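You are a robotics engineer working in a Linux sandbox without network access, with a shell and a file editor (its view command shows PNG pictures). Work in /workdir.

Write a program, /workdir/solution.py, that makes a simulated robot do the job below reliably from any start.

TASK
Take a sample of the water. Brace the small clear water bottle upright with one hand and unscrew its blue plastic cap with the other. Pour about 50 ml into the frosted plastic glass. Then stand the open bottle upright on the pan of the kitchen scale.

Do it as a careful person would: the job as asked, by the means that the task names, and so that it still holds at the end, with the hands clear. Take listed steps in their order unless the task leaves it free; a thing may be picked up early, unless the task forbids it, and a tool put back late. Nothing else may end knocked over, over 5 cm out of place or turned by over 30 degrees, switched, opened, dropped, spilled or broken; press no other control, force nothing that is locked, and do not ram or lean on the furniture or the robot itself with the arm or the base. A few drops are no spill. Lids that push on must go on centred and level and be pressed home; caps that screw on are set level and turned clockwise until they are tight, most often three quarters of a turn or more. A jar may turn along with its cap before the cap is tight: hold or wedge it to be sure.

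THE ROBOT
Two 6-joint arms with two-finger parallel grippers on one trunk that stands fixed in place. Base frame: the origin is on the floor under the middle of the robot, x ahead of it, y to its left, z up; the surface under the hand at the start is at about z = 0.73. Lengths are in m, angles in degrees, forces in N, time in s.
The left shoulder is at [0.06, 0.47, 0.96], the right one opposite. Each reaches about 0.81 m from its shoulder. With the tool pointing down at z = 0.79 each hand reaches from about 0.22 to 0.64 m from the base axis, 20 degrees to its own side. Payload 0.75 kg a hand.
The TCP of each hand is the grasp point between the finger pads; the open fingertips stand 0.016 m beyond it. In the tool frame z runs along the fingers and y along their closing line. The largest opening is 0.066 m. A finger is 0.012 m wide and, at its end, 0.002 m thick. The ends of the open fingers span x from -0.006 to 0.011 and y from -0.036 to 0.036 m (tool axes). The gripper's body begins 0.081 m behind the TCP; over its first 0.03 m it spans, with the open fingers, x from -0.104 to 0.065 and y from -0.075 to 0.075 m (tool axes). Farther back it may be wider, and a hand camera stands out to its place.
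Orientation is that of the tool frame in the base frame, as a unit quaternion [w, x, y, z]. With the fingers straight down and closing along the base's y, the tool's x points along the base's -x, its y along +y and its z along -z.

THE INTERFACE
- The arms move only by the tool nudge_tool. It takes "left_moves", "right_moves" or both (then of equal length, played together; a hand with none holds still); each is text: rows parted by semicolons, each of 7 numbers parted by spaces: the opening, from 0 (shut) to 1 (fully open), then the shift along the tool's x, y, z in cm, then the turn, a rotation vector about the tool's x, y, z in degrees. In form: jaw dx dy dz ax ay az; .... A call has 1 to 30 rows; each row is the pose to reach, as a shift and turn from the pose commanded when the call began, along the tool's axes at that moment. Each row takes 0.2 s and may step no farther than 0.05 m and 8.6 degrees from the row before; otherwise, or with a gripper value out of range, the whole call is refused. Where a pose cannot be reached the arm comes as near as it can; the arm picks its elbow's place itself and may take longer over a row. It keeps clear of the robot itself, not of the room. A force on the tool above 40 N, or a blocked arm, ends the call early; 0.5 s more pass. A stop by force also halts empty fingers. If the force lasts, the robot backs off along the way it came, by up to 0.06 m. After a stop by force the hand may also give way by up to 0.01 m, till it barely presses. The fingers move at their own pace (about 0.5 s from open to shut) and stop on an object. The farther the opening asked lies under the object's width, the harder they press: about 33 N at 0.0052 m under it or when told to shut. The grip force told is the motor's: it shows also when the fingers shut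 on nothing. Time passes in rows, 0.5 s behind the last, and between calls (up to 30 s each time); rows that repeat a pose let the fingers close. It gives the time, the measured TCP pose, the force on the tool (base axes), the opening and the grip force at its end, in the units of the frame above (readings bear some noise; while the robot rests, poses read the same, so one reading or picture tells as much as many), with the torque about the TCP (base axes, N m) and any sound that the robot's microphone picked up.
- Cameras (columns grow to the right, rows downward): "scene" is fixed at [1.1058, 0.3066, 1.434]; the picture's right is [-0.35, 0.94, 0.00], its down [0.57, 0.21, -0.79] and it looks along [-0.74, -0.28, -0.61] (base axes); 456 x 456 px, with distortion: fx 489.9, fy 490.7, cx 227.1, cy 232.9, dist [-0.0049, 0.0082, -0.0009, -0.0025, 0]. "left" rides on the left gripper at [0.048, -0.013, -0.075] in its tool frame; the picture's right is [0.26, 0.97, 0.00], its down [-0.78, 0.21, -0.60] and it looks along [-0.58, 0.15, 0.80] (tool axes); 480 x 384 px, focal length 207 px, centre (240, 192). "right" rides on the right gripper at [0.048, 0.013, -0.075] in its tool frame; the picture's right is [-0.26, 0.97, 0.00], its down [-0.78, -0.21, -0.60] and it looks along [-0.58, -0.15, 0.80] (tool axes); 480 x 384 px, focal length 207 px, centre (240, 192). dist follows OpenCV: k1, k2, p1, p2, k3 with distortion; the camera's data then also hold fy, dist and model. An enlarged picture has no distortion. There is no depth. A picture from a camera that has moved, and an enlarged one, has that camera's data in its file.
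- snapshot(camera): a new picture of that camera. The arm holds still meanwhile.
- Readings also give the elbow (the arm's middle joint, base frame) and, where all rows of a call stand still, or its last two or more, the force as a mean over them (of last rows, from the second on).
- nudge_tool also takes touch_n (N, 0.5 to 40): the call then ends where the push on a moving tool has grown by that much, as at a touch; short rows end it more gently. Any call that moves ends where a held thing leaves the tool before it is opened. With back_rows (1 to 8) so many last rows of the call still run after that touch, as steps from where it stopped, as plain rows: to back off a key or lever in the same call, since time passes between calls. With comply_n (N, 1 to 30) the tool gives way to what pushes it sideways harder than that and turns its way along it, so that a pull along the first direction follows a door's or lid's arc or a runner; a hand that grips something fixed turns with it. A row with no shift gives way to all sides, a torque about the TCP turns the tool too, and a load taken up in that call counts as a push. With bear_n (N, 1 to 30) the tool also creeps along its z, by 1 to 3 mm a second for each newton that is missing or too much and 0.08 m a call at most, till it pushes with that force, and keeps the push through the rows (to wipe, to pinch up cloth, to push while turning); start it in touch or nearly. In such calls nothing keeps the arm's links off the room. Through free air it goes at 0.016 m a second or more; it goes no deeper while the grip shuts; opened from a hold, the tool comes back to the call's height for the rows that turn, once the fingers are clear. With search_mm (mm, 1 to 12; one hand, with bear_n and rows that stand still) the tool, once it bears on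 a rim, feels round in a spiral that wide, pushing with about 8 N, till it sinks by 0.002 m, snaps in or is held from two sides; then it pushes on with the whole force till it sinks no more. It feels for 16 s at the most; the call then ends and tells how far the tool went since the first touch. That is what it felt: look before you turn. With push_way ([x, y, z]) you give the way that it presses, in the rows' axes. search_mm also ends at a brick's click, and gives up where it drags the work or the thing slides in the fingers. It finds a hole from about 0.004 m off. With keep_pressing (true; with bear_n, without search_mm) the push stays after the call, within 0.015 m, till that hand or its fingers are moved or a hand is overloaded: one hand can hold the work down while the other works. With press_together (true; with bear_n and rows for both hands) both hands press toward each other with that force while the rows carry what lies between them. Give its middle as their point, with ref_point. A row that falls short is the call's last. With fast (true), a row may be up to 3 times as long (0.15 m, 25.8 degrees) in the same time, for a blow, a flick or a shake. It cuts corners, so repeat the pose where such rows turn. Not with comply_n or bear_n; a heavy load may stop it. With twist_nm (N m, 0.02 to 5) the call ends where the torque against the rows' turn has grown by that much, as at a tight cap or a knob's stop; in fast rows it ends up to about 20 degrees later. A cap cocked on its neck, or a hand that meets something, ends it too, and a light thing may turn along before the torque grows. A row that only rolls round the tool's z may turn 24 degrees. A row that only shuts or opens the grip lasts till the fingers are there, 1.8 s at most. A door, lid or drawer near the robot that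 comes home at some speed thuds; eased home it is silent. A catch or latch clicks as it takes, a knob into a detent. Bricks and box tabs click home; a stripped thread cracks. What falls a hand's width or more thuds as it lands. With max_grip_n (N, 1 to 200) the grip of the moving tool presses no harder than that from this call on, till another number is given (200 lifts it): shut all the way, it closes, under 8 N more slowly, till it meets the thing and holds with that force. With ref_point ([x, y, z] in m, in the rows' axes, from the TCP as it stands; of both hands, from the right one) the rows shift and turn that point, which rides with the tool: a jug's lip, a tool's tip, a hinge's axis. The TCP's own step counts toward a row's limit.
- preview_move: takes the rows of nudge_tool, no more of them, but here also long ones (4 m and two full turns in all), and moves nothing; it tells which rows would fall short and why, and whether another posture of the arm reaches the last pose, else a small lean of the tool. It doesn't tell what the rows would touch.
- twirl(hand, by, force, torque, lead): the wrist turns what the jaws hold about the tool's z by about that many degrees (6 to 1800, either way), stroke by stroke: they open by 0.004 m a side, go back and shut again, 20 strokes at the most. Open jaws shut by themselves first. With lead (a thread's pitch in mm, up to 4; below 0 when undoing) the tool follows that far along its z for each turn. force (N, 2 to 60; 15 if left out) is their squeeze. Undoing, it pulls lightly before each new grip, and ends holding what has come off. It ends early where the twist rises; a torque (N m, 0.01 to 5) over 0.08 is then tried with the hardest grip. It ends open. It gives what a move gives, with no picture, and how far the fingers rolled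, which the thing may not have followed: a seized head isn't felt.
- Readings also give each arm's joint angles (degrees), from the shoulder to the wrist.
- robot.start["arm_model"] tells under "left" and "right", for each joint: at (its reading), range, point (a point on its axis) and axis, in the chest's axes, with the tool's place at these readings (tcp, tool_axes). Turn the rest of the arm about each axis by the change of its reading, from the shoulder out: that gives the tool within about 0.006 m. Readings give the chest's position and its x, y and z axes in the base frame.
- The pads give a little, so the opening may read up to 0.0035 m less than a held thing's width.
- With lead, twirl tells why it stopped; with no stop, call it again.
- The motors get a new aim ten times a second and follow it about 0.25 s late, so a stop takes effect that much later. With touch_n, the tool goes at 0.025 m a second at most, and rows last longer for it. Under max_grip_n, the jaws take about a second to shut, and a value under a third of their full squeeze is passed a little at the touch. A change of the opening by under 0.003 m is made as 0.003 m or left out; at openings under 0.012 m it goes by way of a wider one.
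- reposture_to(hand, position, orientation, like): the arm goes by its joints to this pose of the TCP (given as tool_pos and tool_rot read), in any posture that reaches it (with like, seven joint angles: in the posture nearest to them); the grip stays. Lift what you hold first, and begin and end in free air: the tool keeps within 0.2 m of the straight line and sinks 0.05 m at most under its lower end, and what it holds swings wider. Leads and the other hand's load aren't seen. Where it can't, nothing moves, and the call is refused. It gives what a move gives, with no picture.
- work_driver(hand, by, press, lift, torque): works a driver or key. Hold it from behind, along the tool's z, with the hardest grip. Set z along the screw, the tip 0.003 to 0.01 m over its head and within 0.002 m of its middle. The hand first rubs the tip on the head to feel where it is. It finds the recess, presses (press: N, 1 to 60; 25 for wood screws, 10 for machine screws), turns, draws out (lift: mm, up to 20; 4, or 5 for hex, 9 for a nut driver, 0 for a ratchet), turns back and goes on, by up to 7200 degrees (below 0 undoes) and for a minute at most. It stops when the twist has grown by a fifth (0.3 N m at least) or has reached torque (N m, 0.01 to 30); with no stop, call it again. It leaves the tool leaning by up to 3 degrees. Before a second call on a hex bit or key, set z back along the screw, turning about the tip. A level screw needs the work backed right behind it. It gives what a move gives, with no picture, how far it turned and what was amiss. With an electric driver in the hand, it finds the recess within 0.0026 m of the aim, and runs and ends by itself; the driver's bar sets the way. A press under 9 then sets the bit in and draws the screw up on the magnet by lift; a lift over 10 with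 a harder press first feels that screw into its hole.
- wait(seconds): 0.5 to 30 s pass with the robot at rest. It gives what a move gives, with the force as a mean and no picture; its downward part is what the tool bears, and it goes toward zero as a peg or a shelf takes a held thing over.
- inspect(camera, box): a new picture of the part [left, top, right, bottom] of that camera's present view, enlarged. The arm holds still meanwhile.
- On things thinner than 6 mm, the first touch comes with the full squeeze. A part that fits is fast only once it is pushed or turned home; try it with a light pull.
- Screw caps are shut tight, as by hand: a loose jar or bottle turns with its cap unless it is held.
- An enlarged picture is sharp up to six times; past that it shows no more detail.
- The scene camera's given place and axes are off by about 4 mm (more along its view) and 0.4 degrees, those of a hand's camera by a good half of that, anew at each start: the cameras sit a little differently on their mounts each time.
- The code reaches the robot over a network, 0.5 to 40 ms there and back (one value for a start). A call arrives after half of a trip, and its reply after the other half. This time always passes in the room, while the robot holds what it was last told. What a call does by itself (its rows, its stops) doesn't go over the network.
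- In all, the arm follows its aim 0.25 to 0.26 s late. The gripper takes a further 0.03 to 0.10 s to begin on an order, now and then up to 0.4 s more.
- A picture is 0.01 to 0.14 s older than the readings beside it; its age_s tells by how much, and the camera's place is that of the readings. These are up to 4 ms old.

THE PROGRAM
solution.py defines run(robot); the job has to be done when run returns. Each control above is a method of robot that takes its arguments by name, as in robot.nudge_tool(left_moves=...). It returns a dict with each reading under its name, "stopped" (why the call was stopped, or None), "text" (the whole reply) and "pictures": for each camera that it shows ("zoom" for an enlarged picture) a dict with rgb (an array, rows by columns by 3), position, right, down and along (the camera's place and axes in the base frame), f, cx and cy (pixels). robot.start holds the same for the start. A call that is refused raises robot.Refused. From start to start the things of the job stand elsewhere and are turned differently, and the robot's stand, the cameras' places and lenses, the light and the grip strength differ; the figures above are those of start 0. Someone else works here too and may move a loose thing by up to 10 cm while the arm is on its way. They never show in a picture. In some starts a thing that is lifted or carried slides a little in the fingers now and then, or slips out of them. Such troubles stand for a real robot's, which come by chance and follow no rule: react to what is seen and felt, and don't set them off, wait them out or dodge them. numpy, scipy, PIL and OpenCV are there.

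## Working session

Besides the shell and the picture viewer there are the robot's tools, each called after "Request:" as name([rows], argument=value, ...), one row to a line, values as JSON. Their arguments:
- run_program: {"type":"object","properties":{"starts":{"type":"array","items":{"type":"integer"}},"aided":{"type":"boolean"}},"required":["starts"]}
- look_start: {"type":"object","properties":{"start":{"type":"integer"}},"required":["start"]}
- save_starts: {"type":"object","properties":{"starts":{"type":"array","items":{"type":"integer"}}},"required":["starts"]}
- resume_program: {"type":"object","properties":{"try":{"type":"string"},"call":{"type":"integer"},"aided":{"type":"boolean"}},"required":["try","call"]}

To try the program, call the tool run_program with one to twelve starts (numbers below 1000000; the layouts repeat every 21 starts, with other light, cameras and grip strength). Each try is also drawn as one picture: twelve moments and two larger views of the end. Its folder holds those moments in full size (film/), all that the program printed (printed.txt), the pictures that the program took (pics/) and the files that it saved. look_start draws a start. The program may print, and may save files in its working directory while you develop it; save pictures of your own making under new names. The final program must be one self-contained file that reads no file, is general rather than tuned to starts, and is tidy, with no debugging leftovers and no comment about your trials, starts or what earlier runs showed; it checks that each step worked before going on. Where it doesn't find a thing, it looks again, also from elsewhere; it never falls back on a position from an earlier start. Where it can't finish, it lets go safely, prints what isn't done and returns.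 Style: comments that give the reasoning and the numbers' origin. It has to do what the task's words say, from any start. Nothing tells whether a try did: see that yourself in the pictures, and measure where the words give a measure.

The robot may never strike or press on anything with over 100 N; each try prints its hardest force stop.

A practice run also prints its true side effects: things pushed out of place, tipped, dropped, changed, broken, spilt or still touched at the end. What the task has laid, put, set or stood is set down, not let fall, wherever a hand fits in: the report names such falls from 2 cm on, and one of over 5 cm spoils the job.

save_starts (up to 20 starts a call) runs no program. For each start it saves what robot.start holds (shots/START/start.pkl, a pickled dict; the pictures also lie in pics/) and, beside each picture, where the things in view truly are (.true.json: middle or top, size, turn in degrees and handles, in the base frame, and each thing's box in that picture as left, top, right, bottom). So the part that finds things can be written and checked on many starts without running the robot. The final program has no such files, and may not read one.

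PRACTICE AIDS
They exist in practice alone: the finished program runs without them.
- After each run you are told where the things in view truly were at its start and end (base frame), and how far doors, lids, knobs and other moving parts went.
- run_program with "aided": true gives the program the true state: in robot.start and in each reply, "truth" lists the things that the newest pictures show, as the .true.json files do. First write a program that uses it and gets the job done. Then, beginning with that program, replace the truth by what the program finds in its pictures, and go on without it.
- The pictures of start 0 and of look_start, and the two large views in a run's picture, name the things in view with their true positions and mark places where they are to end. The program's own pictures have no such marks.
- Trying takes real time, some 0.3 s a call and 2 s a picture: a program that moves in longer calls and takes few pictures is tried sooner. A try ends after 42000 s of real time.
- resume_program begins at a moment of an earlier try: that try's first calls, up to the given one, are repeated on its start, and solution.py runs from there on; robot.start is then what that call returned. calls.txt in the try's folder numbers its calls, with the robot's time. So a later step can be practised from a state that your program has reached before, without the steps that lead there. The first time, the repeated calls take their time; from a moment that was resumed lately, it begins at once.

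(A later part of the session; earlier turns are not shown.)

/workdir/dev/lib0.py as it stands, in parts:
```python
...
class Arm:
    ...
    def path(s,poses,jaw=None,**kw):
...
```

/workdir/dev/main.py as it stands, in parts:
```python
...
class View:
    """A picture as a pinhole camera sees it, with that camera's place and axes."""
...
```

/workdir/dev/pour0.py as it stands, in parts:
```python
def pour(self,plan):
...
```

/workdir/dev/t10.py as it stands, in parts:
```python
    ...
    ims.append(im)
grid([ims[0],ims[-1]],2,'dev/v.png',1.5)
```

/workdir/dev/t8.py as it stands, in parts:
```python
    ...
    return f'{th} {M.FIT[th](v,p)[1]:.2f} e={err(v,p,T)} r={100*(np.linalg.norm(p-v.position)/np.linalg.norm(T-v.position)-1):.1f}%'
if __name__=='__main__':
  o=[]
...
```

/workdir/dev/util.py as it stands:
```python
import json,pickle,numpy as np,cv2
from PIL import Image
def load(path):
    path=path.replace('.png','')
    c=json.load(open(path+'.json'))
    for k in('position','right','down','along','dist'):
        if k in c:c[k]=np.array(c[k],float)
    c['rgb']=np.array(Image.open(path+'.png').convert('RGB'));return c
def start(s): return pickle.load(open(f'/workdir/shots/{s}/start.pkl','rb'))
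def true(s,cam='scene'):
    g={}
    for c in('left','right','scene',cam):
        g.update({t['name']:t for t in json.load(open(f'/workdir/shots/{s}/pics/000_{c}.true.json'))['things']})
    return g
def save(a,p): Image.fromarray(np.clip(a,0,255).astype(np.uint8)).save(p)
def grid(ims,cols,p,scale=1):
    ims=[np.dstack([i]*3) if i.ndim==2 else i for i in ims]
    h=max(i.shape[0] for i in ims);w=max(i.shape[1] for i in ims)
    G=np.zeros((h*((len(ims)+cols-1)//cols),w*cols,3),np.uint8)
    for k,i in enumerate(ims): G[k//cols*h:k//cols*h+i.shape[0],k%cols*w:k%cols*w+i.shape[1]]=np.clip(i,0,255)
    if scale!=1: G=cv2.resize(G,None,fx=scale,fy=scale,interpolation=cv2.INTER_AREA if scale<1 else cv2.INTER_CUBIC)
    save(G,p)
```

Request:
run_program(starts=[8,0], aided=true)

```text
start 8: the program ran to its end; ended at 186 s after 186 calls; force stops 0; side effects: spilled 18 ml or g; something was spilt; picture: runs/016_start8/film.png
truly, at the start (base frame, m): still water bottle middle [0.37, -0.118, 0.826], turned -98.0 degrees; frosted plastic glass middle [0.464, 0.132, 0.763], turned 48.0 degrees; kitchen scale pan top [0.61, 0.118, 0.748], turned 0.0 degrees; bottle cap middle [0.37, -0.118, 0.918], turned -98.0 degrees; plastic spoon middle [0.267, -0.446, 0.785], turned -149.0 degrees; large plastic mug middle [0.251, -0.439, 0.773], turned 120.0 degrees
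truly, at the end (base frame, m): still water bottle middle [0.611, 0.116, 0.844], turned -58.0 degrees; frosted plastic glass middle [0.464, 0.132, 0.763], turned 48.0 degrees; kitchen scale pan top [0.61, 0.118, 0.748], turned 0.0 degrees; plastic spoon middle [0.267, -0.446, 0.785], turned -149.0 degrees; large plastic mug middle [0.251, -0.439, 0.773], turned 120.0 degrees; kitchen scale middle [0.61, 0.1, 0.739], turned 0.0 degrees; wooden cube middle [0.555, 0.345, 0.75], turned -78.0 degrees; steel nail middle [0.308, -0.663, 0.835], turned -97.0 degrees; bottle cap middle [0.404, -0.317, 0.738], turned 36.0 degrees; kitchen scale tare button middle [0.665, 0.014, 0.749], slid to -0.0 (shut 0.0, open 0.002); wooden cube middle [0.485, 0.46, 0.75], turned -49.0 degrees; tape measure middle [0.501, -0.678, 0.747], turned -143.0 degrees; funnel middle [0.85, 0.15, 0.792], turned -70.0 degrees; tape lock slider middle [0.469, -0.697, 0.747], slid to 0.0 (shut 0.0, open 0.007); polystyrene foam block middle [0.3, -0.752, 0.776], turned -97.0 degrees
truly, parts that move: tape lock slider slides from 0 (shut) to 7 (open) mm: 0 at the start, 0 to 0 on the way, 0 at the end; kitchen scale tare button slides from 0 (shut) to 2 (open) mm: -0 at the start, -0 to -0 on the way, -0 at the end; measuring tape hook slides from 0 (shut) to 45 (open) mm: -0 at the start, -0 to -0 on the way, -0 at the end

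start 0: the program ran to its end; ended at 226 s after 222 calls; force stops 0; side effects: spilled 116 ml or g; bottle blue is still touched; something was spilt; picture: runs/016_start0/film.png
truly, at the start (base frame, m): still water bottle middle [0.479, -0.165, 0.826], turned -103.0 degrees; frosted plastic glass middle [0.501, 0.269, 0.763], turned -34.0 degrees; kitchen scale pan top [0.66, 0.118, 0.748], turned 0.0 degrees; bottle cap middle [0.479, -0.165, 0.918], turned -103.0 degrees; plastic spoon middle [0.317, -0.446, 0.785], turned -149.0 degrees; large plastic mug middle [0.301, -0.44, 0.773], turned 120.0 degrees; kitchen scale middle [0.66, 0.1, 0.739], turned 0.0 degrees; wooden cube middle [0.605, 0.345, 0.75], turned -78.0 degrees
truly, at the end (base frame, m): still water bottle middle [0.46, 0.333, 0.929], turned -56.0 degrees; frosted plastic glass middle [0.501, 0.269, 0.763], turned -34.0 degrees; kitchen scale pan top [0.66, 0.118, 0.748], turned 0.0 degrees; wooden cube middle [0.605, 0.345, 0.75], turned -78.0 degrees; wooden cube middle [0.535, 0.46, 0.75], turned -49.0 degrees; wooden cube middle [0.635, 0.405, 0.75], turned -63.0 degrees; wooden cube middle [0.73, 0.262, 0.75], turned -82.0 degrees; wooden cube middle [0.4, 0.6, 0.75], turned -90.0 degrees; sponge middle [0.6, 0.58, 0.746]; kitchen scale middle [0.66, 0.1, 0.739], turned 0.0 degrees; wooden cube middle [0.74, 0.452, 0.75], turned -112.0 degrees; kitchen scale tare button middle [0.715, 0.014, 0.749], slid to -0.0 (shut 0.0, open 0.002)
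truly, parts that move: tape lock slider slides from 0 (shut) to 7 (open) mm: 0 at the start, 0 to 0 on the way, 0 at the end; kitchen scale tare button slides from 0 (shut) to 2 (open) mm: -0 at the start, -0 to -0 on the way, -0 at the end; measuring tape hook slides from 0 (shut) to 45 (open) mm: -0 at the start, -0 to -0 on the way, -0 at the end
solution.py:1310: RuntimeWarning: invalid value encountered in arccos
  log('HELD',tag,'#',DEV['n'],'gap',job.left.gap,*(['true-believed',mm(np.array(t['centre'])-mid),'in tool',mm((np.array(t['centre'])-mid)@R),'tilt',t['tilt'],'believed',np.degrees(np.arccos(a[2])).round(1)] if t else []))
not done: the right arm cannot reach [0.43 0.13 1.03]
```

```bash
cd /workdir; sed -n '/>> grip_bottle/,$p' runs/016_start8/log.txt | cut -c1-200
```

```text
#53 t=54.8 >> grip_bottle -71.86237782263422
#54 t=57.9   l.swing at [ 434.  202. 1069.] off [1.2 2.1 9.3] dq [-0.5 -0.9 -0.4 -0.8  0.5  0.5] sag [-0.3 -1.  -0.4  0.  -0.1 -0.2] gap 0.066 F [1.1, 0.5, 7.2] q [ 34.  -6. 134.   3. -31.   1.]
#55 t=59.6   l.glide at [ 331.   18. 1036.] off [1.5 2.1 0.5] dq [-0.2 -0.3  0.2 -0.1  0.3  0.1] sag [-0.1 -0.7 -0.5  0.1 -0.3 -0.2] gap 0.066 F [-9.0, 10.3, 1.8] q [ 50.  10. 120. -30. -37.  26.]
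#56 t=61.3   l.move at [330.  16. 955.] off [ 0.8 -0.2 -0.1] dq [-0.1  0.1 -0.1 -0.2 -0.  -0. ] sag [ 0.  -0.8 -0.4  0.2 -0.3 -0.2] gap 0.066 F [3.0, -1.1, 6.7] q [ 50.  22. 123. -23. -50.  16.]
#57 t=61.4 sight scene glass True  miss 0.4 err [1.8 3.5 0.4]
#58 t=61.5 sight left cap True  miss 1.9 err [ 1.9  5.9 -0.3]
#59 t=63.6   l.move at [346. -30. 834.] off [ 0.6  1.2 -1.2] dq [-0.   0.   0.2  0.3 -0.  -0.3] sag [ 0.  -0.8 -0.6 -0.  -0.3  0. ] gap 0.066 F [-5.8, 7.3, 8.8] q [ 53.  47. 108. -17. -58.  10.]
#59 t=63.6   l.settle at [346. -30. 834.] off [ 0.6  1.2 -1.2] dq [-0.   0.   0.2  0.3 -0.  -0.3] sag [ 0.  -0.8 -0.6 -0.  -0.3  0. ] gap 0.066 F [-5.8, 7.3, 8.8] q [ 53.  47. 108. -17. -58.  10.]
LABEL 60 [0.6 0.2 0.9] in cam [0.4 0.9 0.6] 0.79
#61 t=64.7   l.move at [355. -59. 834.] off [-0.6  0.8 -1.3] dq [-0.1  0.2  0.1 -0.3 -0.6  0.1] sag [ 0.1 -1.  -0.6  0.2  0.2 -0.1] gap 0.066 F [-7.8, 11.3, 7.3] q [ 54.  49. 100. -17. -54.  11.]
#61 t=64.7   l.settle at [355. -59. 834.] off [-0.6  0.8 -1.3] dq [-0.1  0.2  0.1 -0.3 -0.6  0.1] sag [ 0.1 -1.  -0.6  0.2  0.2 -0.1] gap 0.066 F [-7.8, 11.3, 7.3] q [ 54.  49. 100. -17. -54.  11.]
LABEL 62 [-0.5  0.6 -0.1] in cam [-0.2  0.3 -0.7] 0.71
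#63 t=65.7   l.move at [357. -64. 834.] off [ 0.7 -0.3 -0.5] dq [-0.2  0.1 -0.3 -0.6  0.3  0.2] sag [ 0.3 -1.1 -0.4  0.6 -0.1 -0.3] gap 0.066 F [-6.6, 10.5, 7.6] q [ 54.  50.  99. -17. -52.  12.]
#68 t=70.2   l.settle at [357. -64. 835.] off [ 0.1 -0.2 -0.2] dq [-0.1  0.1 -0.1 -0.2 -0.2  0. ] sag [-0.2 -1.4 -0.3 -0.  -0.   0.2] gap 0.066 F [5.2, -9.0, -9.8] q [ 54.  50.  99. -17. -53.  12.]
#69 t=72.9   l.move at [ 375. -115.  836.] off [1.3 1.4 1. ] dq [-0.2 -0.3  0.3 -0.5  0.2  0.4] sag [ 0.  -1.1 -0.5  0.4 -0.2 -0.2] gap 0.066 F [-8.2, 14.0, 8.2] q [ 56.  55.  84. -17. -43.  15.]
#70 t=75.4   l.grip at [ 374. -116.  837.] off [ 0.2 -0.   1.7] dq [-0.  -0.3  0.1 -0.2  0.4  0.3] sag [ 0.  -1.1 -0.5  0.4 -0.2 -0.2] gap 0.0522 F [-5.1, 8.4, 7.7] q [ 56.  55.  84. -17. -43.  15.]
#70 t=75.4 << grip_bottle True bottle [0.37, -0.118, 0.826] -98.0 0 @ 75.4
HELD brace # 71 gap 0.0522 true-believed [-2.1 -6.6  0. ] in tool [-0.5 -4.   5.7] tilt 0 believed 0.0
#71 t=75.4 >> unscrew
#71 t=75.5 >> take_cap 90 -160 25
#72 t=80.7   r.glide at [ 375. -113. 1014.] off [ 3.3 -0.7 -3.7] dq [-0.4  0.8 -0.6  0.2  0.3 -0.3] sag [ 0.1 -1.3  0.  -0.1 -0.3  0.3] gap 0.066 F [-11.4, -15.4, -6.5] q [ 50.  24.  65.  -6.  91. 160
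#73 t=81.6   r.move at [ 372. -113. 1015.] off [ 0.3 -0.6 -3.9] dq [-0.   0.4  0.2 -0.1  0.   0.1] sag [ 0.2 -1.6 -0.1 -0.  -0.3  0.2] gap 0.066 F [13.1, 14.8, 2.8] q [ 51.  24.  66.  -6.  91. 160.]
#73 t=81.6   r.settle at [ 372. -113. 1015.] off [ 0.3 -0.6 -3.9] dq [-0.   0.4  0.2 -0.1  0.   0.1] sag [ 0.2 -1.6 -0.1 -0.  -0.3  0.2] gap 0.066 F [13.1, 14.8, 2.8] q [ 51.  24.  66.  -6.  91. 160.]
#74 t=81.7 sight right cap True  miss 0.7 err [4.4 6.2 0.5]
#75 t=83.4   r.move at [ 375. -111.  969.] off [0.7 1.6 3.1] dq [ 0.2  0.1 -0.7 -0.3  0.4  0.2] sag [-0.  -1.6  0.4  0.2 -0.5  0. ] gap 0.066 F [1.0, 2.3, 5.1] q [ 51.  24.  74.  -6.  82. 160.]
#76 t=84.3   r.settle at [ 374. -113.  965.] off [-0.9  0.1 -0.8] dq [ 0.  -0.   0.2  0.1 -0.1  0.1] sag [-0.  -1.6  0.2  0.1 -0.4 -0. ] gap 0.066 F [1.8, 3.3, 6.5] q [ 50.  24.  75.  -6.  81. 160.]
#77 t=84.4 sight right cap True  miss 0.2 err [4.5 6.3 0.5]
#78 t=85.7   r.move at [ 375. -113.  930.] off [ 0.3 -0.2  0.3] dq [-0.  -0.1  0.2 -0.  -0.2  0. ] sag [-0.  -1.5  0.1  0.1 -0.3 -0. ] gap 0.066 F [1.2, 1.0, 5.2] q [ 50.  26.  79.  -6.  75. 160.]
#78 t=85.7   r.settle at [ 375. -113.  930.] off [ 0.3 -0.2  0.3] dq [-0.  -0.1  0.2 -0.  -0.2  0. ] sag [-0.  -1.5  0.1  0.1 -0.3 -0. ] gap 0.066 F [1.2, 1.0, 5.2] q [ 50.  26.  79.  -6.  75. 160.]
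#79 t=85.8 sight right cap True  miss 0.8 err [4.3 6.  0.5]
#80 t=86.7   r.move at [ 374. -113.  928.] off [-0.1 -0.5 -1. ] dq [-0.   0.   0.1 -0.  -0.1  0.1] sag [-0.  -1.5  0.   0.1 -0.3 -0.1] gap 0.066 F [2.3, 3.9, 5.6] q [ 50.  26.  79.  -6.  75. 160.]
#80 t=86.7   r.settle at [ 374. -113.  928.] off [-0.1 -0.5 -1. ] dq [-0.   0.   0.1 -0.  -0.1  0.1] sag [-0.  -1.5  0.   0.1 -0.3 -0.1] gap 0.066 F [2.3, 3.9, 5.6] q [ 50.  26.  79.  -6.  75. 160.]
#81 t=90.0   r.grip at [ 373. -113.  928.] off [-1.5  0.3 -1.5] dq [ 0.2  0.1  0.1  0.  -0.  -0. ] sag [-0.  -1.5  0.   0.1 -0.3 -0.1] gap 0.0297 F [-3.9, -4.0, 3.2] q [ 51.  26.  79.  -6.  75. 160.]
#81 t=90.0 << take_cap True bottle [0.371, -0.119, 0.826] -98.0 1 @ 90.0
#84 t=101.5   r.move at [ 373. -114.  942.] off [-1.6 -1.1 -3.4] dq [ 0.1 -0.1  0.9  0.  -0.6 -0.3] sag [-0.  -1.5  0.   0.1 -0.3 -0.1] gap 0.0297 F [-0.3, 1.1, -8.2] q [  50.   25.   78.   -6.   77. 
#85 t=103.2   r.move at [ 374. -114.  994.] off [-0.3 -0.7 -2.1] dq [ 0.  -0.1  0.6 -0.1 -0.4 -0.1] sag [-0.  -1.4 -0.5  0.1  0.1 -0. ] gap 0.0297 F [-0.5, 1.1, -7.3] q [  50.   23.   70.   -6.   86. 
#85 t=103.2 << unscrew None bottle [0.37, -0.12, 0.826] -98.0 1 @ 103.2
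HELD unscrew # 86 gap 0.0519 true-believed [-1.6 -7.1  0.1] in tool [-0.6 -3.8  6.2] tilt 1 believed 0.4
#86 t=103.2 >> lay_cap_down
#87 t=108.6   r.glide at [ 409. -310.  998.] off [-0.9 -0.4  2.8] dq [ 0.  -0.6  0.2 -0.1 -0.  -0.3] sag [-0.1 -0.9 -0.6  0.1  0.1  0.2] gap 0.0297 F [12.6, 7.9, 3.0] q [26.  5. 97. -6. 78. -0.]
#88 t=111.3   r.move at [ 411. -312.  768.] off [ 1.  -1.6 -0.7] dq [-0.3  0.1  0.1 -0.  -0.3  0.6] sag [ 0.1 -1.  -0.7  0.1  0.4 -0.2] gap 0.0297 F [2.8, 0.6, 5.6] q [ 26.  27. 114.  -6.  39.   1.]
#88 t=111.3   r.settle at [ 411. -312.  768.] off [ 1.  -1.6 -0.7] dq [-0.3  0.1  0.1 -0.  -0.3  0.6] sag [ 0.1 -1.  -0.7  0.1  0.4 -0.2] gap 0.0297 F [2.8, 0.6, 5.6] q [ 26.  27. 114.  -6.  39.   1.]
#89 t=113.0   r.move at [ 409. -311.  750.] off [-0.8 -1.2  3.3] dq [-0.  -0.6  0.2 -0.2  0.5  0.3] sag [ 0.1 -1.  -0.7  0.1  0.4 -0.2] gap 0.0297 F [-6.8, -3.9, 14.7] q [ 26.  30. 114.  -6.  36.   0.
#90 t=114.7   r.release at [ 409. -312.  746.] off [-1.3 -1.5 -0.4] dq [ 0.  -0.   0.2 -0.5  0.1  0.4] sag [ 0.1 -1.  -0.7  0.1  0.4 -0.2] gap 0.0657 F [-2.6, -2.9, 8.4] q [ 26.  30. 114.  -6.  36.   
#91 t=117.8   r.move at [ 410. -309. 1031.] off [0.3 1.4 1.3] dq [ 0.   0.2 -0.5  0.3  0.4 -0.7] sag [ 0.1 -1.1 -0.3 -0.1  0.1  0.3] gap 0.0657 F [1.2, 1.8, -7.2] q [26.  4. 90. -5. 85. -1.]
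#92 t=119.7   r.glide at [ 354. -418. 1053.] off [-1.6 -0.7  3.4] dq [ 0.1 -0.7  0.1 -0.3  0.1  0.4] sag [ 0.  -0.6 -0.3  0.1  0.  -0. ] gap 0.0657 F [11.9, 4.7, 2.9] q [ 12. -13. 106.  -6.  86.   0.]
#92 t=119.7 << lay_cap_down None bottle [0.37, -0.119, 0.826] -98.0 1 @ 119.7
#92 t=119.7 >> bring_to_glass
#93 t=122.2   l.move at [ 372. -114.  914.] off [ -1.9   2.2 -20.3] dq [ 0.   1.4  0.5 -0.1  0.2 -0.1] sag [ 0.  -2.2 -0.9  0.5 -0.4 -0.1] gap 0.0519 F [10.2, -15.8, -16.0] q [ 56.  43.  88. -21. -34.
#94 t=122.3 sight scene glass True  miss 0.5 err [2.5 3.8 0.4]
#94 t=122.3 >> plan_pour
#94 t=122.4 << plan_pour (np.float64(-74.44713063492432), np.float64(-29.44713063492432)) bottle [0.369, -0.116, 0.904] -97.0 2 @ 122.2
#95 t=127.3   l.move at [453. 205. 944.] off [ 2.1 -0.9  7.1] dq [ 0.3 -0.7 -0.5  1.2  0.2 -0.5] sag [-0.2 -1.7 -0.5 -0.5 -0.6  0.3] gap 0.0519 F [9.2, -8.5, -13.3] q [ 37.  18. 136.  14. -57.  -3.]
HELD carry # 96 gap 0.0519 true-believed [-1.6 -5.  -0.1] in tool [ 0.  -5.2  1. ] tilt 1 believed 0.8
#97 t=131.4   r.glide at [368. -30. 946.] off [-0.5  0.2 -6.6] dq [-0.   0.9 -0.4  0.3  0.3  0.2] sag [ 0.1 -1.3 -0.  -0.1 -0.2 -0. ] gap 0.0657 F [-11.8, -19.3, -4.0] q [57. 40. 51. -5. 89.  0.]
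#99 t=133.2   r.settle at [367. -29. 949.] off [-1.1  1.5 -3.3] dq [ 0.1  0.4 -0.1  0.3 -0.1 -0.2] sag [ 0.1 -2.3  0.2 -0.1 -0.3  0. ] gap 0.0657 F [11.2, 16.8, -0.1] q [57. 40. 51. -5. 89.  0.]
#100 t=133.3 sight right glass True  miss 1.4 err [2.6 3.1 0.2]
#100 t=133.3 << bring_to_glass (np.float64(-74.44713063492432), np.float64(-29.44713063492432)) bottle [0.446, 0.203, 0.934] -54.0 1 @ 133.2
#101 t=135.8   l.move at [455. 201. 868.] off [2.3 1.  3.1] dq [-0.4 -0.3  0.  -1.1 -0.1  1.1] sag [ 0.1 -1.5 -0.5  0.4 -0.5 -0.6] gap 0.0519 F [-8.4, 8.0, 1.7] q [ 41.  20. 127.  45. -28. -56.]
#102 t=136.7   l.settle at [454. 201. 865.] off [1.3 0.6 0.7] dq [-0.1  0.  -0.1  0.3 -0.1 -0.1] sag [ 0.2 -1.5 -0.4  0.2 -0.4 -0.6] gap 0.0519 F [-9.1, 8.0, 2.2] q [ 42.  20. 127.  47. -28. -57.]
HELD 40 # 103 gap 0.0519 true-believed [-2.4 -4.8 -1.2] in tool [-1.6 -5.3 -0.1] tilt 40 believed 39.8
ramp 42 137.43052328800002 41.9 [0.001 0.014]
ramp 44 138.23197389799998 44.2 [0.001 0.095]
ramp 46 138.930455768 46.3 [0.001 0.035]
ramp 48 139.73004828900002 47.8 [-0.001  0.069]
ramp 50 140.429856166 50.1 [-0.    0.09]
ramp 52 141.131051859 51.9 [-0.001  0.054]
ramp 54 141.930637299 53.5 [-0.     0.099]
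ramp 56 142.63097940900002 55.9 [-0.     0.064]
ramp 58 143.43057585800003 58.1 [-0.001 -0.034]
ramp 60 144.130060648 60.3 [0.    0.067]
ramp 62 144.83098764800002 61.9 [0.001 0.033]
ramp 64 145.730268667 64.0 [-0.001  0.102]
ramp 66 146.43044196 65.7 [-0.001  0.013]
ramp 68 147.130858027 68.5 [-0.     0.029]
ramp 70 147.83046530700003 70.0 [-0.001  0.019]
ramp 72 148.529870237 71.8 [-0.     0.048]
ramp 74 149.23006035799997 73.8 [-0.     0.038]
ramp 76 149.93002136800004 75.9 [-0.     0.043]
ramp 78 150.729253467 78.4 [-0.     0.025]
ramp 80 151.42974106800003 80.0 [-0.003  0.022]
ramp 82 152.129378137 82.0 [-0.003 -0.004]
ramp 84 153.030056177 84.3 [ 0.009 -0.018]
ramp 86 153.72990329799998 86.0 [0.026 0.055]
ramp 88 154.429636628 88.0 [0.052 0.092]
back at 157.51545571199998
HELD back # 170 gap 0.0519 true-believed [-1.6 -4.4 -1.3] in tool [-3.3 -3.5 -0.7] tilt 76 believed 75.9
#174 t=165.2   l.move at [451. 203. 940.] off [-0.  -1.6  3.5] dq [-0.1 -0.1 -0.1 -0.6 -0.6  0.1] sag [ 0.1 -1.3 -0.3  0.1 -0.1  0. ] gap 0.0519 F [2.3, -1.8, 5.6] q [ 36.  18. 136.  12. -58.  -3.]
#175 t=166.7   r.move at [ 368.  -32. 1035.] off [-0.6 -0.1  4.8] dq [ 0.1 -1.4  1.6 -0.2 -1.2 -0.1] sag [-0.1 -1.2 -1.1  0.1  0.7  0.1] gap 0.0657 F [-14.1, -23.1, -11.1] q [ 57.  43.  29.  -6. 107. 
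#176 t=171.1   r.glide at [ 355. -417. 1055.] off [-0.4  0.6  5.4] dq [-0.1 -0.5 -0.5  0.3  0.4 -0.3] sag [ 0.  -0.8 -0.7 -0.2  0.4  0.3] gap 0.0657 F [12.1, 3.7, 4.4] q [ 12. -13. 105.  -5.  87.  -0.
#176 t=171.1 >> stand_on_scale
#176 t=171.1 >> locate scale (<<run_path>.Arm object at 0x7f30f1a50e10>,)
#177 t=171.5 sight scene scale True  miss 1.4 err [1.2 2.2 0. ]
#177 t=171.5 << locate None bottle [0.444, 0.201, 0.928] -55.0 1 @ 171.1
#178 t=174.7   l.move at [614. 117. 932.] off [-1.7 -0.5 -4.7] dq [ 0.2  0.3  0.3  0.6 -0.2 -0.4] sag [-0.1 -1.6 -0.6 -0.3  0.   0.4] gap 0.0519 F [-15.8, 7.7, 2.0] q [ 31.  40.  92.   4. -34.   1.]
HELD carry # 179 gap 0.0519 true-believed [-1.5 -3.7 -0.3] in tool [ 0.3 -3.9  0.8] tilt 0 believed 0.4
#180 t=175.2 sight scene scale True  miss 2.3 err [0.6 2.8 0. ]
#181 t=176.7   l.move at [615. 117. 879.] off [-0.1 -1.2 -0.7] dq [ 0.  -0.  -0.2 -0.4  0.6  0.4] sag [-0.1 -1.6 -0.4  0.  -0.5  0. ] gap 0.0519 F [-12.4, 6.6, 6.3] q [ 31.  47.  90.   3. -39.   2.]
HELD carry # 182 gap 0.0519 true-believed [-1.4 -3.7 -0.4] in tool [ 0.3 -3.9  0.8] tilt 0 believed 0.4
#182 t=176.7   l.settle at [615. 117. 879.] off [-0.1 -1.2 -0.7] dq [ 0.  -0.  -0.2 -0.4  0.6  0.4] sag [-0.1 -1.6 -0.4  0.  -0.5  0. ] gap 0.0519 F [-12.4, 6.6, 6.3] q [ 31.  47.  90.   3. -39.   2.]
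#183 t=179.0   l.move at [616. 119. 855.] off [0.8 0.3 6.1] dq [-0.2 -0.4  0.1 -0.5 -0.6  0.4] sag [-0.1 -1.6 -0.4  0.  -0.5  0. ] gap 0.0519 F [-11.4, 7.2, 8.6] q [ 31.  51.  89.   3. -43.   2.]
#184 t=180.9   l.release at [616. 118. 855.] off [1.  0.2 6. ] dq [-0.2 -0.4  0.  -0.5 -0.5  0.4] sag [-0.1 -1.6 -0.4  0.  -0.5  0. ] gap 0.0657 F [-10.4, 5.0, 7.3] q [ 31.  51.  89.   3. -43.   2.]
#185 t=184.0   l.move at [540. 167. 860.] off [0.8 0.8 1.6] dq [-0.2 -0.  -0.  -0.3 -0.4  0.1] sag [ 0.1 -1.6 -0.4  0.3 -0.2 -0.1] gap 0.0657 F [9.1, -7.1, -11.1] q [ 31.  41. 113.   3. -57.   1.]
#186 t=186.1   l.move at [ 503.  188. 1012.] off [-1.8  0.2  3.2] dq [ 0.1 -0.6  0.3  0.2  0.2 -0.1] sag [-0.  -1.1 -0.6  0.1 -0.3 -0. ] gap 0.0657 F [12.2, -5.8, -6.9] q [ 31.  12. 123.   4. -37.   1
#186 t=186.1 << stand_on_scale None bottle [0.611, 0.116, 0.844] -58.0 0 @ 186.1
```

View /workdir/runs/016_start8/film.png

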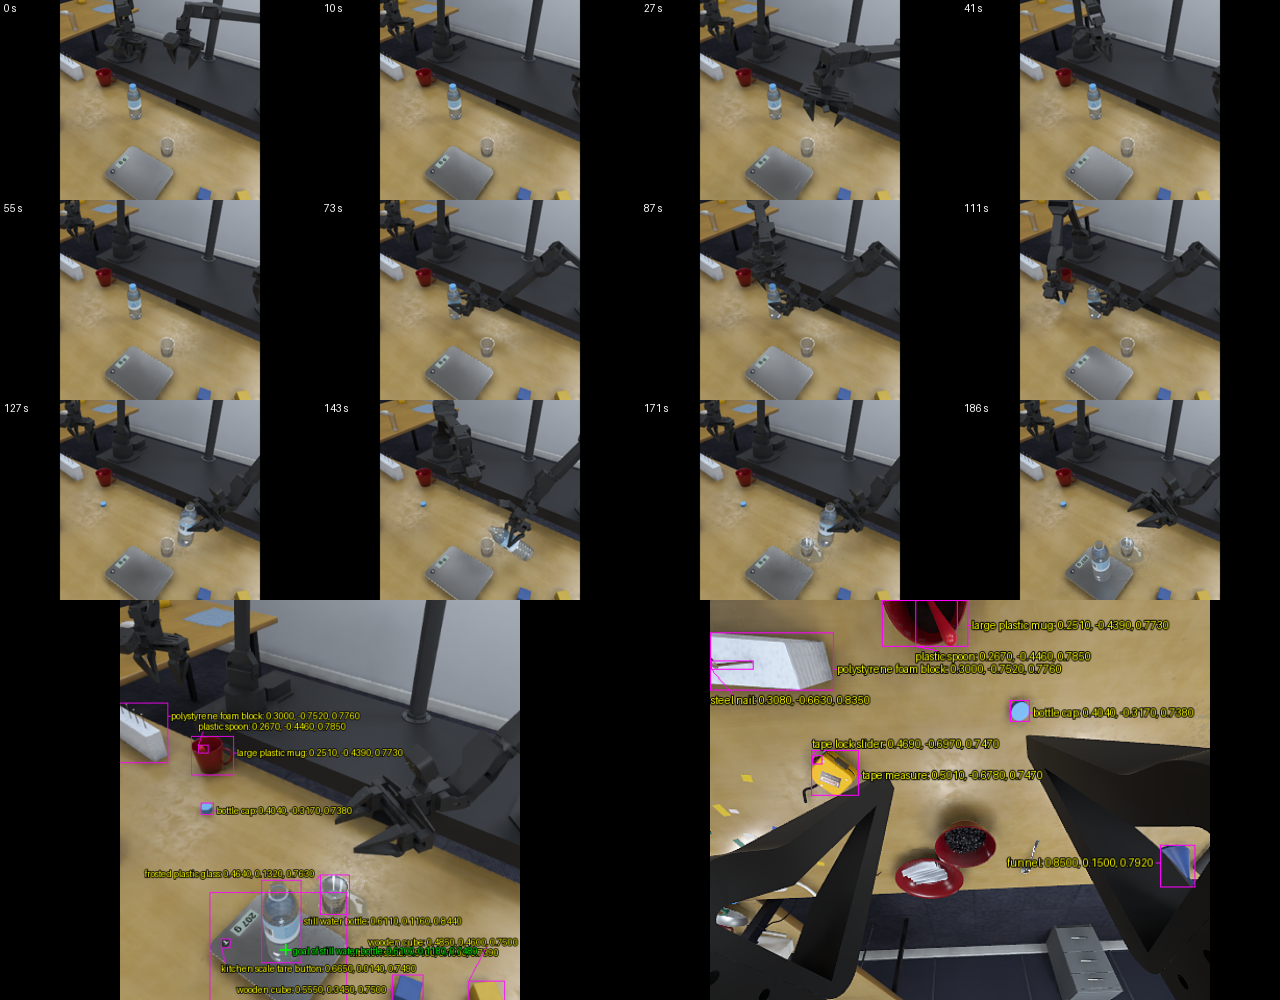

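```bash
cd /workdir; cat > dev/t11.py <<'E'
import sys,pickle; sys.path.insert(0,'dev')
from main import *
from util import grid
def loadseq(run):
    G,plan,seq=pickle.load(open(f'runs/{run}/pour.pkl','rb')); out=[]
    for tag,t,tilt,d,age in seq:
        v=View.__new__(View); v.__dict__.update(d); out.append((tag,t-age,tilt,v))
    return G,plan,out
if __name__=='__main__':
    G,plan,seq=loadseq(sys.argv[1]); a,b=int(sys.argv[2]),int(sys.argv[3]); ims=[]
    for k,(tag,t,tilt,v) in list(enumerate(seq))[a:b]:
        im=v.rgb.copy(); cv2.putText(im,f'{k} {tag} {t:.1f} {tilt:.1f}',(4,20),0,.7,(255,0,0),2); ims.append(im)
    grid(ims,5,'dev/v.png',float(sys.argv[4]) if len(sys.argv)>4 else .8)
E
python dev/t11.py 016_start8 18 38 0.8
```

```text
(no output)
```

View /workdir/dev/v.png

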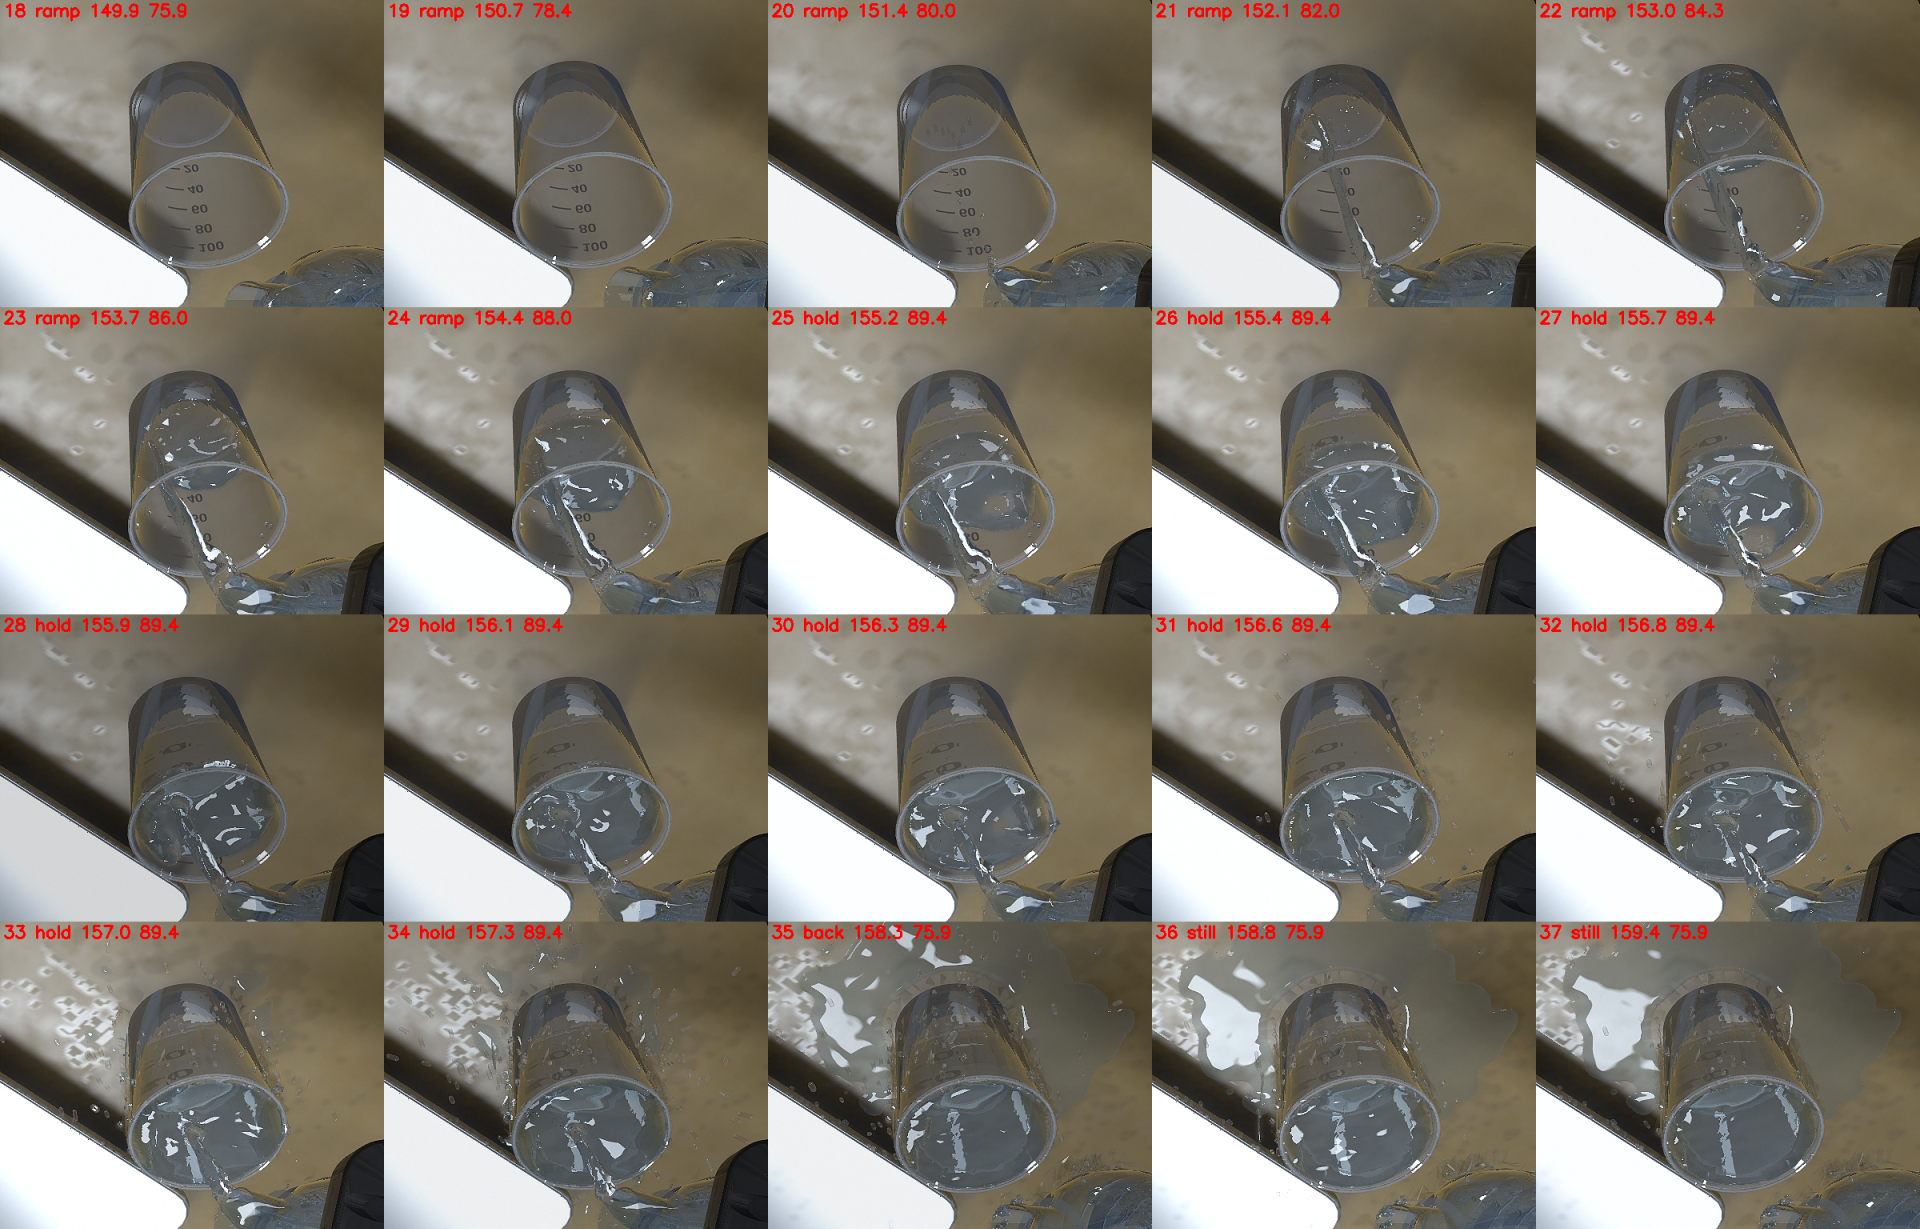

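```bash
cd /workdir; sed -n '/>> grip_bottle/,$p' runs/016_start0/log.txt | grep -E "ramp|HELD|LABEL|<<|sight|r.settle|r.glide" | cut -c1-200; python dev/t11.py 016_start0 12 32 0.8
```

```text
#80 t=100.7 sight scene glass True  miss 0.3 err [-4.5  1.2 -0.4]
#81 t=100.8 sight left cap True  miss 1.4 err [-2.6  3.8 -0.3]
LABEL 85 [ 2.4 -3.3  0.7] in cam [-0.  -1.5  3.8] 0.77
LABEL 88 [-0.6 -0.1  0.1] in cam [-0.5  0.1 -0.2] 0.75
#97 t=118.4 << grip_bottle True bottle [0.448, -0.127, 0.826] -97.0 0 @ 118.4
HELD brace # 98 gap 0.0513 true-believed [-0.3 -0.5  0. ] in tool [-0.  -0.5  0.3] tilt 0 believed nan
#99 t=123.8   r.glide at [ 447. -124. 1012.] off [ 1.  -0.6 -5.7] dq [-0.1  0.8 -0.3 -0.1  0.4  0. ] sag [-0.  -1.3 -0.2  0.2 -0.1  0.1] gap 0.066 F [-4.2, -4.6, 1.1] q [ 40.  35.  48.   3.  97. 160.]
#100 t=124.7   r.settle at [ 448. -122. 1017.] off [ 1.3  1.2 -1.9] dq [-0.   0.2 -0.1  0.1 -0.4  0. ] sag [ 0.  -1.5 -0.2  0.1  0.2  0.1] gap 0.066 F [19.1, 16.7, 5.6] q [ 40.  34.  48.   3.  96. 160
#101 t=124.8 sight right cap True  miss 1.2 err [-1.4  3.9  0.8]
#102 t=126.5   r.settle at [ 446. -125.  964.] off [-0.7 -0.6 -1.6] dq [ 0.   0.2  0.  -0.   0.2 -0.3] sag [ 0.  -1.6 -0.2  0.1 -0.   0.3] gap 0.066 F [22.2, 17.9, 4.3] q [ 40.  33.  60.   3.  86. 160
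#103 t=126.6 sight right cap True  miss 0.5 err [-0.9  4.2  1. ]
#110 t=133.3   r.settle at [ 448. -122.  932.] off [0.8 1.6 1.6] dq [-0.   0.  -0.4  0.2 -0.  -0. ] sag [ 0.  -1.5 -0.2 -0.1  0.1  0.3] gap 0.066 F [7.8, 5.5, -2.7] q [ 40.  34.  65.   3.  80. 160.]
#111 t=133.4 sight right cap True  miss 0.5 err [-1.   4.   0.8]
#112 t=134.3   r.settle at [ 447. -124.  929.] off [-0.4  0.4 -0.4] dq [ 0.1 -0.1  0.2 -0.1 -0.2  0.4] sag [ 0.  -1.5 -0.3 -0.   0.3 -0. ] gap 0.066 F [18.4, 16.5, 1.3] q [ 40.  34.  65.   3.  79. 160
#113 t=137.6 << take_cap True bottle [0.448, -0.129, 0.826] -98.0 1 @ 137.6
#117 t=150.9 << unscrew None bottle [0.447, -0.13, 0.826] -98.0 1 @ 150.9
HELD unscrew # 118 gap 0.051 true-believed [-0.6 -1.2  0.6] in tool [-0.7 -1.2  0.6] tilt 1 believed 0.2
#119 t=156.2   r.glide at [ 531. -310.  996.] off [ 1.  -0.3  0.4] dq [ 0.1  0.1 -0.2 -0.4  0.  -0.1] sag [-0.1 -1.6 -0.3  0.2  0.   0.1] gap 0.0292 F [21.4, 6.0, 4.5] q [17. 28. 63.  2. 88. -0.]
#121 t=159.9   r.settle at [ 531. -310.  768.] off [ 0.8 -0.5 -0.3] dq [ 0.   0.  -0.  -0.4 -0.2  0.2] sag [ 0.  -1.1 -0.5 -0.1  0.2  0.1] gap 0.0292 F [-18.6, -5.9, 2.6] q [17. 43. 83.  2. 53.  0.]
#125 t=169.7   r.glide at [ 356. -417. 1054.] off [0.3 0.6 4.2] dq [-0.  -0.3 -0.5  0.2  0.3 -0.6] sag [-0.1 -0.9 -0.2 -0.  -0.   0.2] gap 0.066 F [13.7, 2.6, 7.2] q [  8. -12. 105.   3.  86.  -1.]
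#125 t=169.7 << lay_cap_down None bottle [0.447, -0.13, 0.826] -98.0 0 @ 169.7
#127 t=172.4 sight scene glass True  miss 0.4 err [-4.2  1.1 -0.5]
#127 t=172.5 << plan_pour (np.float64(-59.600940171848265), np.float64(-14.600940171848269)) bottle [0.447, -0.127, 0.904] -98.0 2 @ 172.3
HELD carry # 129 gap 0.051 true-believed [ 2.  -1.7  2.1] in tool [-2.2 -1.2  2.2] tilt 2 believed 1.5
#130 t=183.9   r.glide at [427. 129. 992.] off [ 0.2 -0.1 -7.7] dq [-0.   1.2 -1.2 -0.   1.   0.2] sag [-0.1 -1.8  0.8 -0.  -0.8  0. ] gap 0.066 F [-18.0, -27.6, -6.2] q [57. 54. 25.  4. 61. -1.]
#136 t=189.6   r.settle at [ 427.  130. 1002.] off [0.1 0.  1.8] dq [ 0.   0.1 -0.4 -0.2  0.2  0.5] sag [-0.1 -2.3  0.5  0.  -0.7 -0.1] gap 0.066 F [12.2, 18.5, 0.2] q [57. 53. 26.  3. 60. -1.]
#137 t=189.7 sight right glass True  miss 1.2 err [-4.1  0.9 -0.4]
#137 t=189.7 << bring_to_glass (np.float64(-59.600940171848265), np.float64(-14.600940171848269)) bottle [0.46, 0.333, 0.939] -56.0 2 @ 189.6
HELD 40 # 139 gap 0.051 true-believed [ 2.4 -0.9  1.2] in tool [-2.3  0.6  1.6] tilt 39 believed 39.6
ramp 42 192.931339739 41.7 [-0.    -0.031]
ramp 44 193.730801779 44.4 [-0.    -0.012]
ramp 46 194.43092652800001 45.8 [-0.001  0.003]
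ramp 48 195.230921919 48.0 [-0.002 -0.158]
ramp 50 196.030818678 49.8 [-0.001 -0.026]
ramp 52 196.730462078 52.2 [-0.     0.026]
ramp 54 197.43120997900002 54.0 [-0.     0.029]
ramp 56 198.130646218 56.1 [-0.001  0.007]
ramp 58 198.93102570800002 57.8 [-0.002 -0.032]
ramp 60 199.630322578 59.9 [-0.001 -0.001]
ramp 62 200.330791838 61.9 [-0.001 -0.02 ]
ramp 64 201.13144133 64.0 [-0.001  0.061]
ramp 66 201.83066835800003 66.0 [-0.002 -0.043]
ramp 68 202.530337128 67.9 [-0.002 -0.025]
ramp 70 203.230476088 70.2 [-0.     0.001]
ramp 72 204.230573109 72.0 [0.    0.004]
ramp 74 204.930036497 74.0 [-0.    -0.006]
ramp 76 205.630968138 76.0 [0.001 0.023]
ramp 78 206.430532437 77.9 [-0.    -0.028]
ramp 80 207.130811949 80.2 [ 0.    -0.024]
ramp 82 207.83113531900003 82.4 [-0.     0.017]
ramp 84 208.63110101900003 83.9 [-0.001  0.015]
ramp 86 209.33178445900003 86.0 [0.005 0.044]
ramp 88 210.13226010900001 88.2 [ 0.019 -0.024]
ramp 90 210.831344699 89.6 [ 0.028 -0.078]
ramp 92 211.631718709 91.9 [0.053 0.044]
ramp 94 212.33265247 94.1 [0.025 0.073]
ramp 96 213.634443762 96.4 [0.01  0.067]
ramp 98 214.33230344000003 97.8 [ 0.031 -0.074]
ramp 100 215.133333541 99.9 [ 0.018 -0.065]
HELD back # 218 gap 0.0507 true-believed [0.9 1.6 1.5] in tool [0.9 2.2 0.1] tilt 88 believed 87.6
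```

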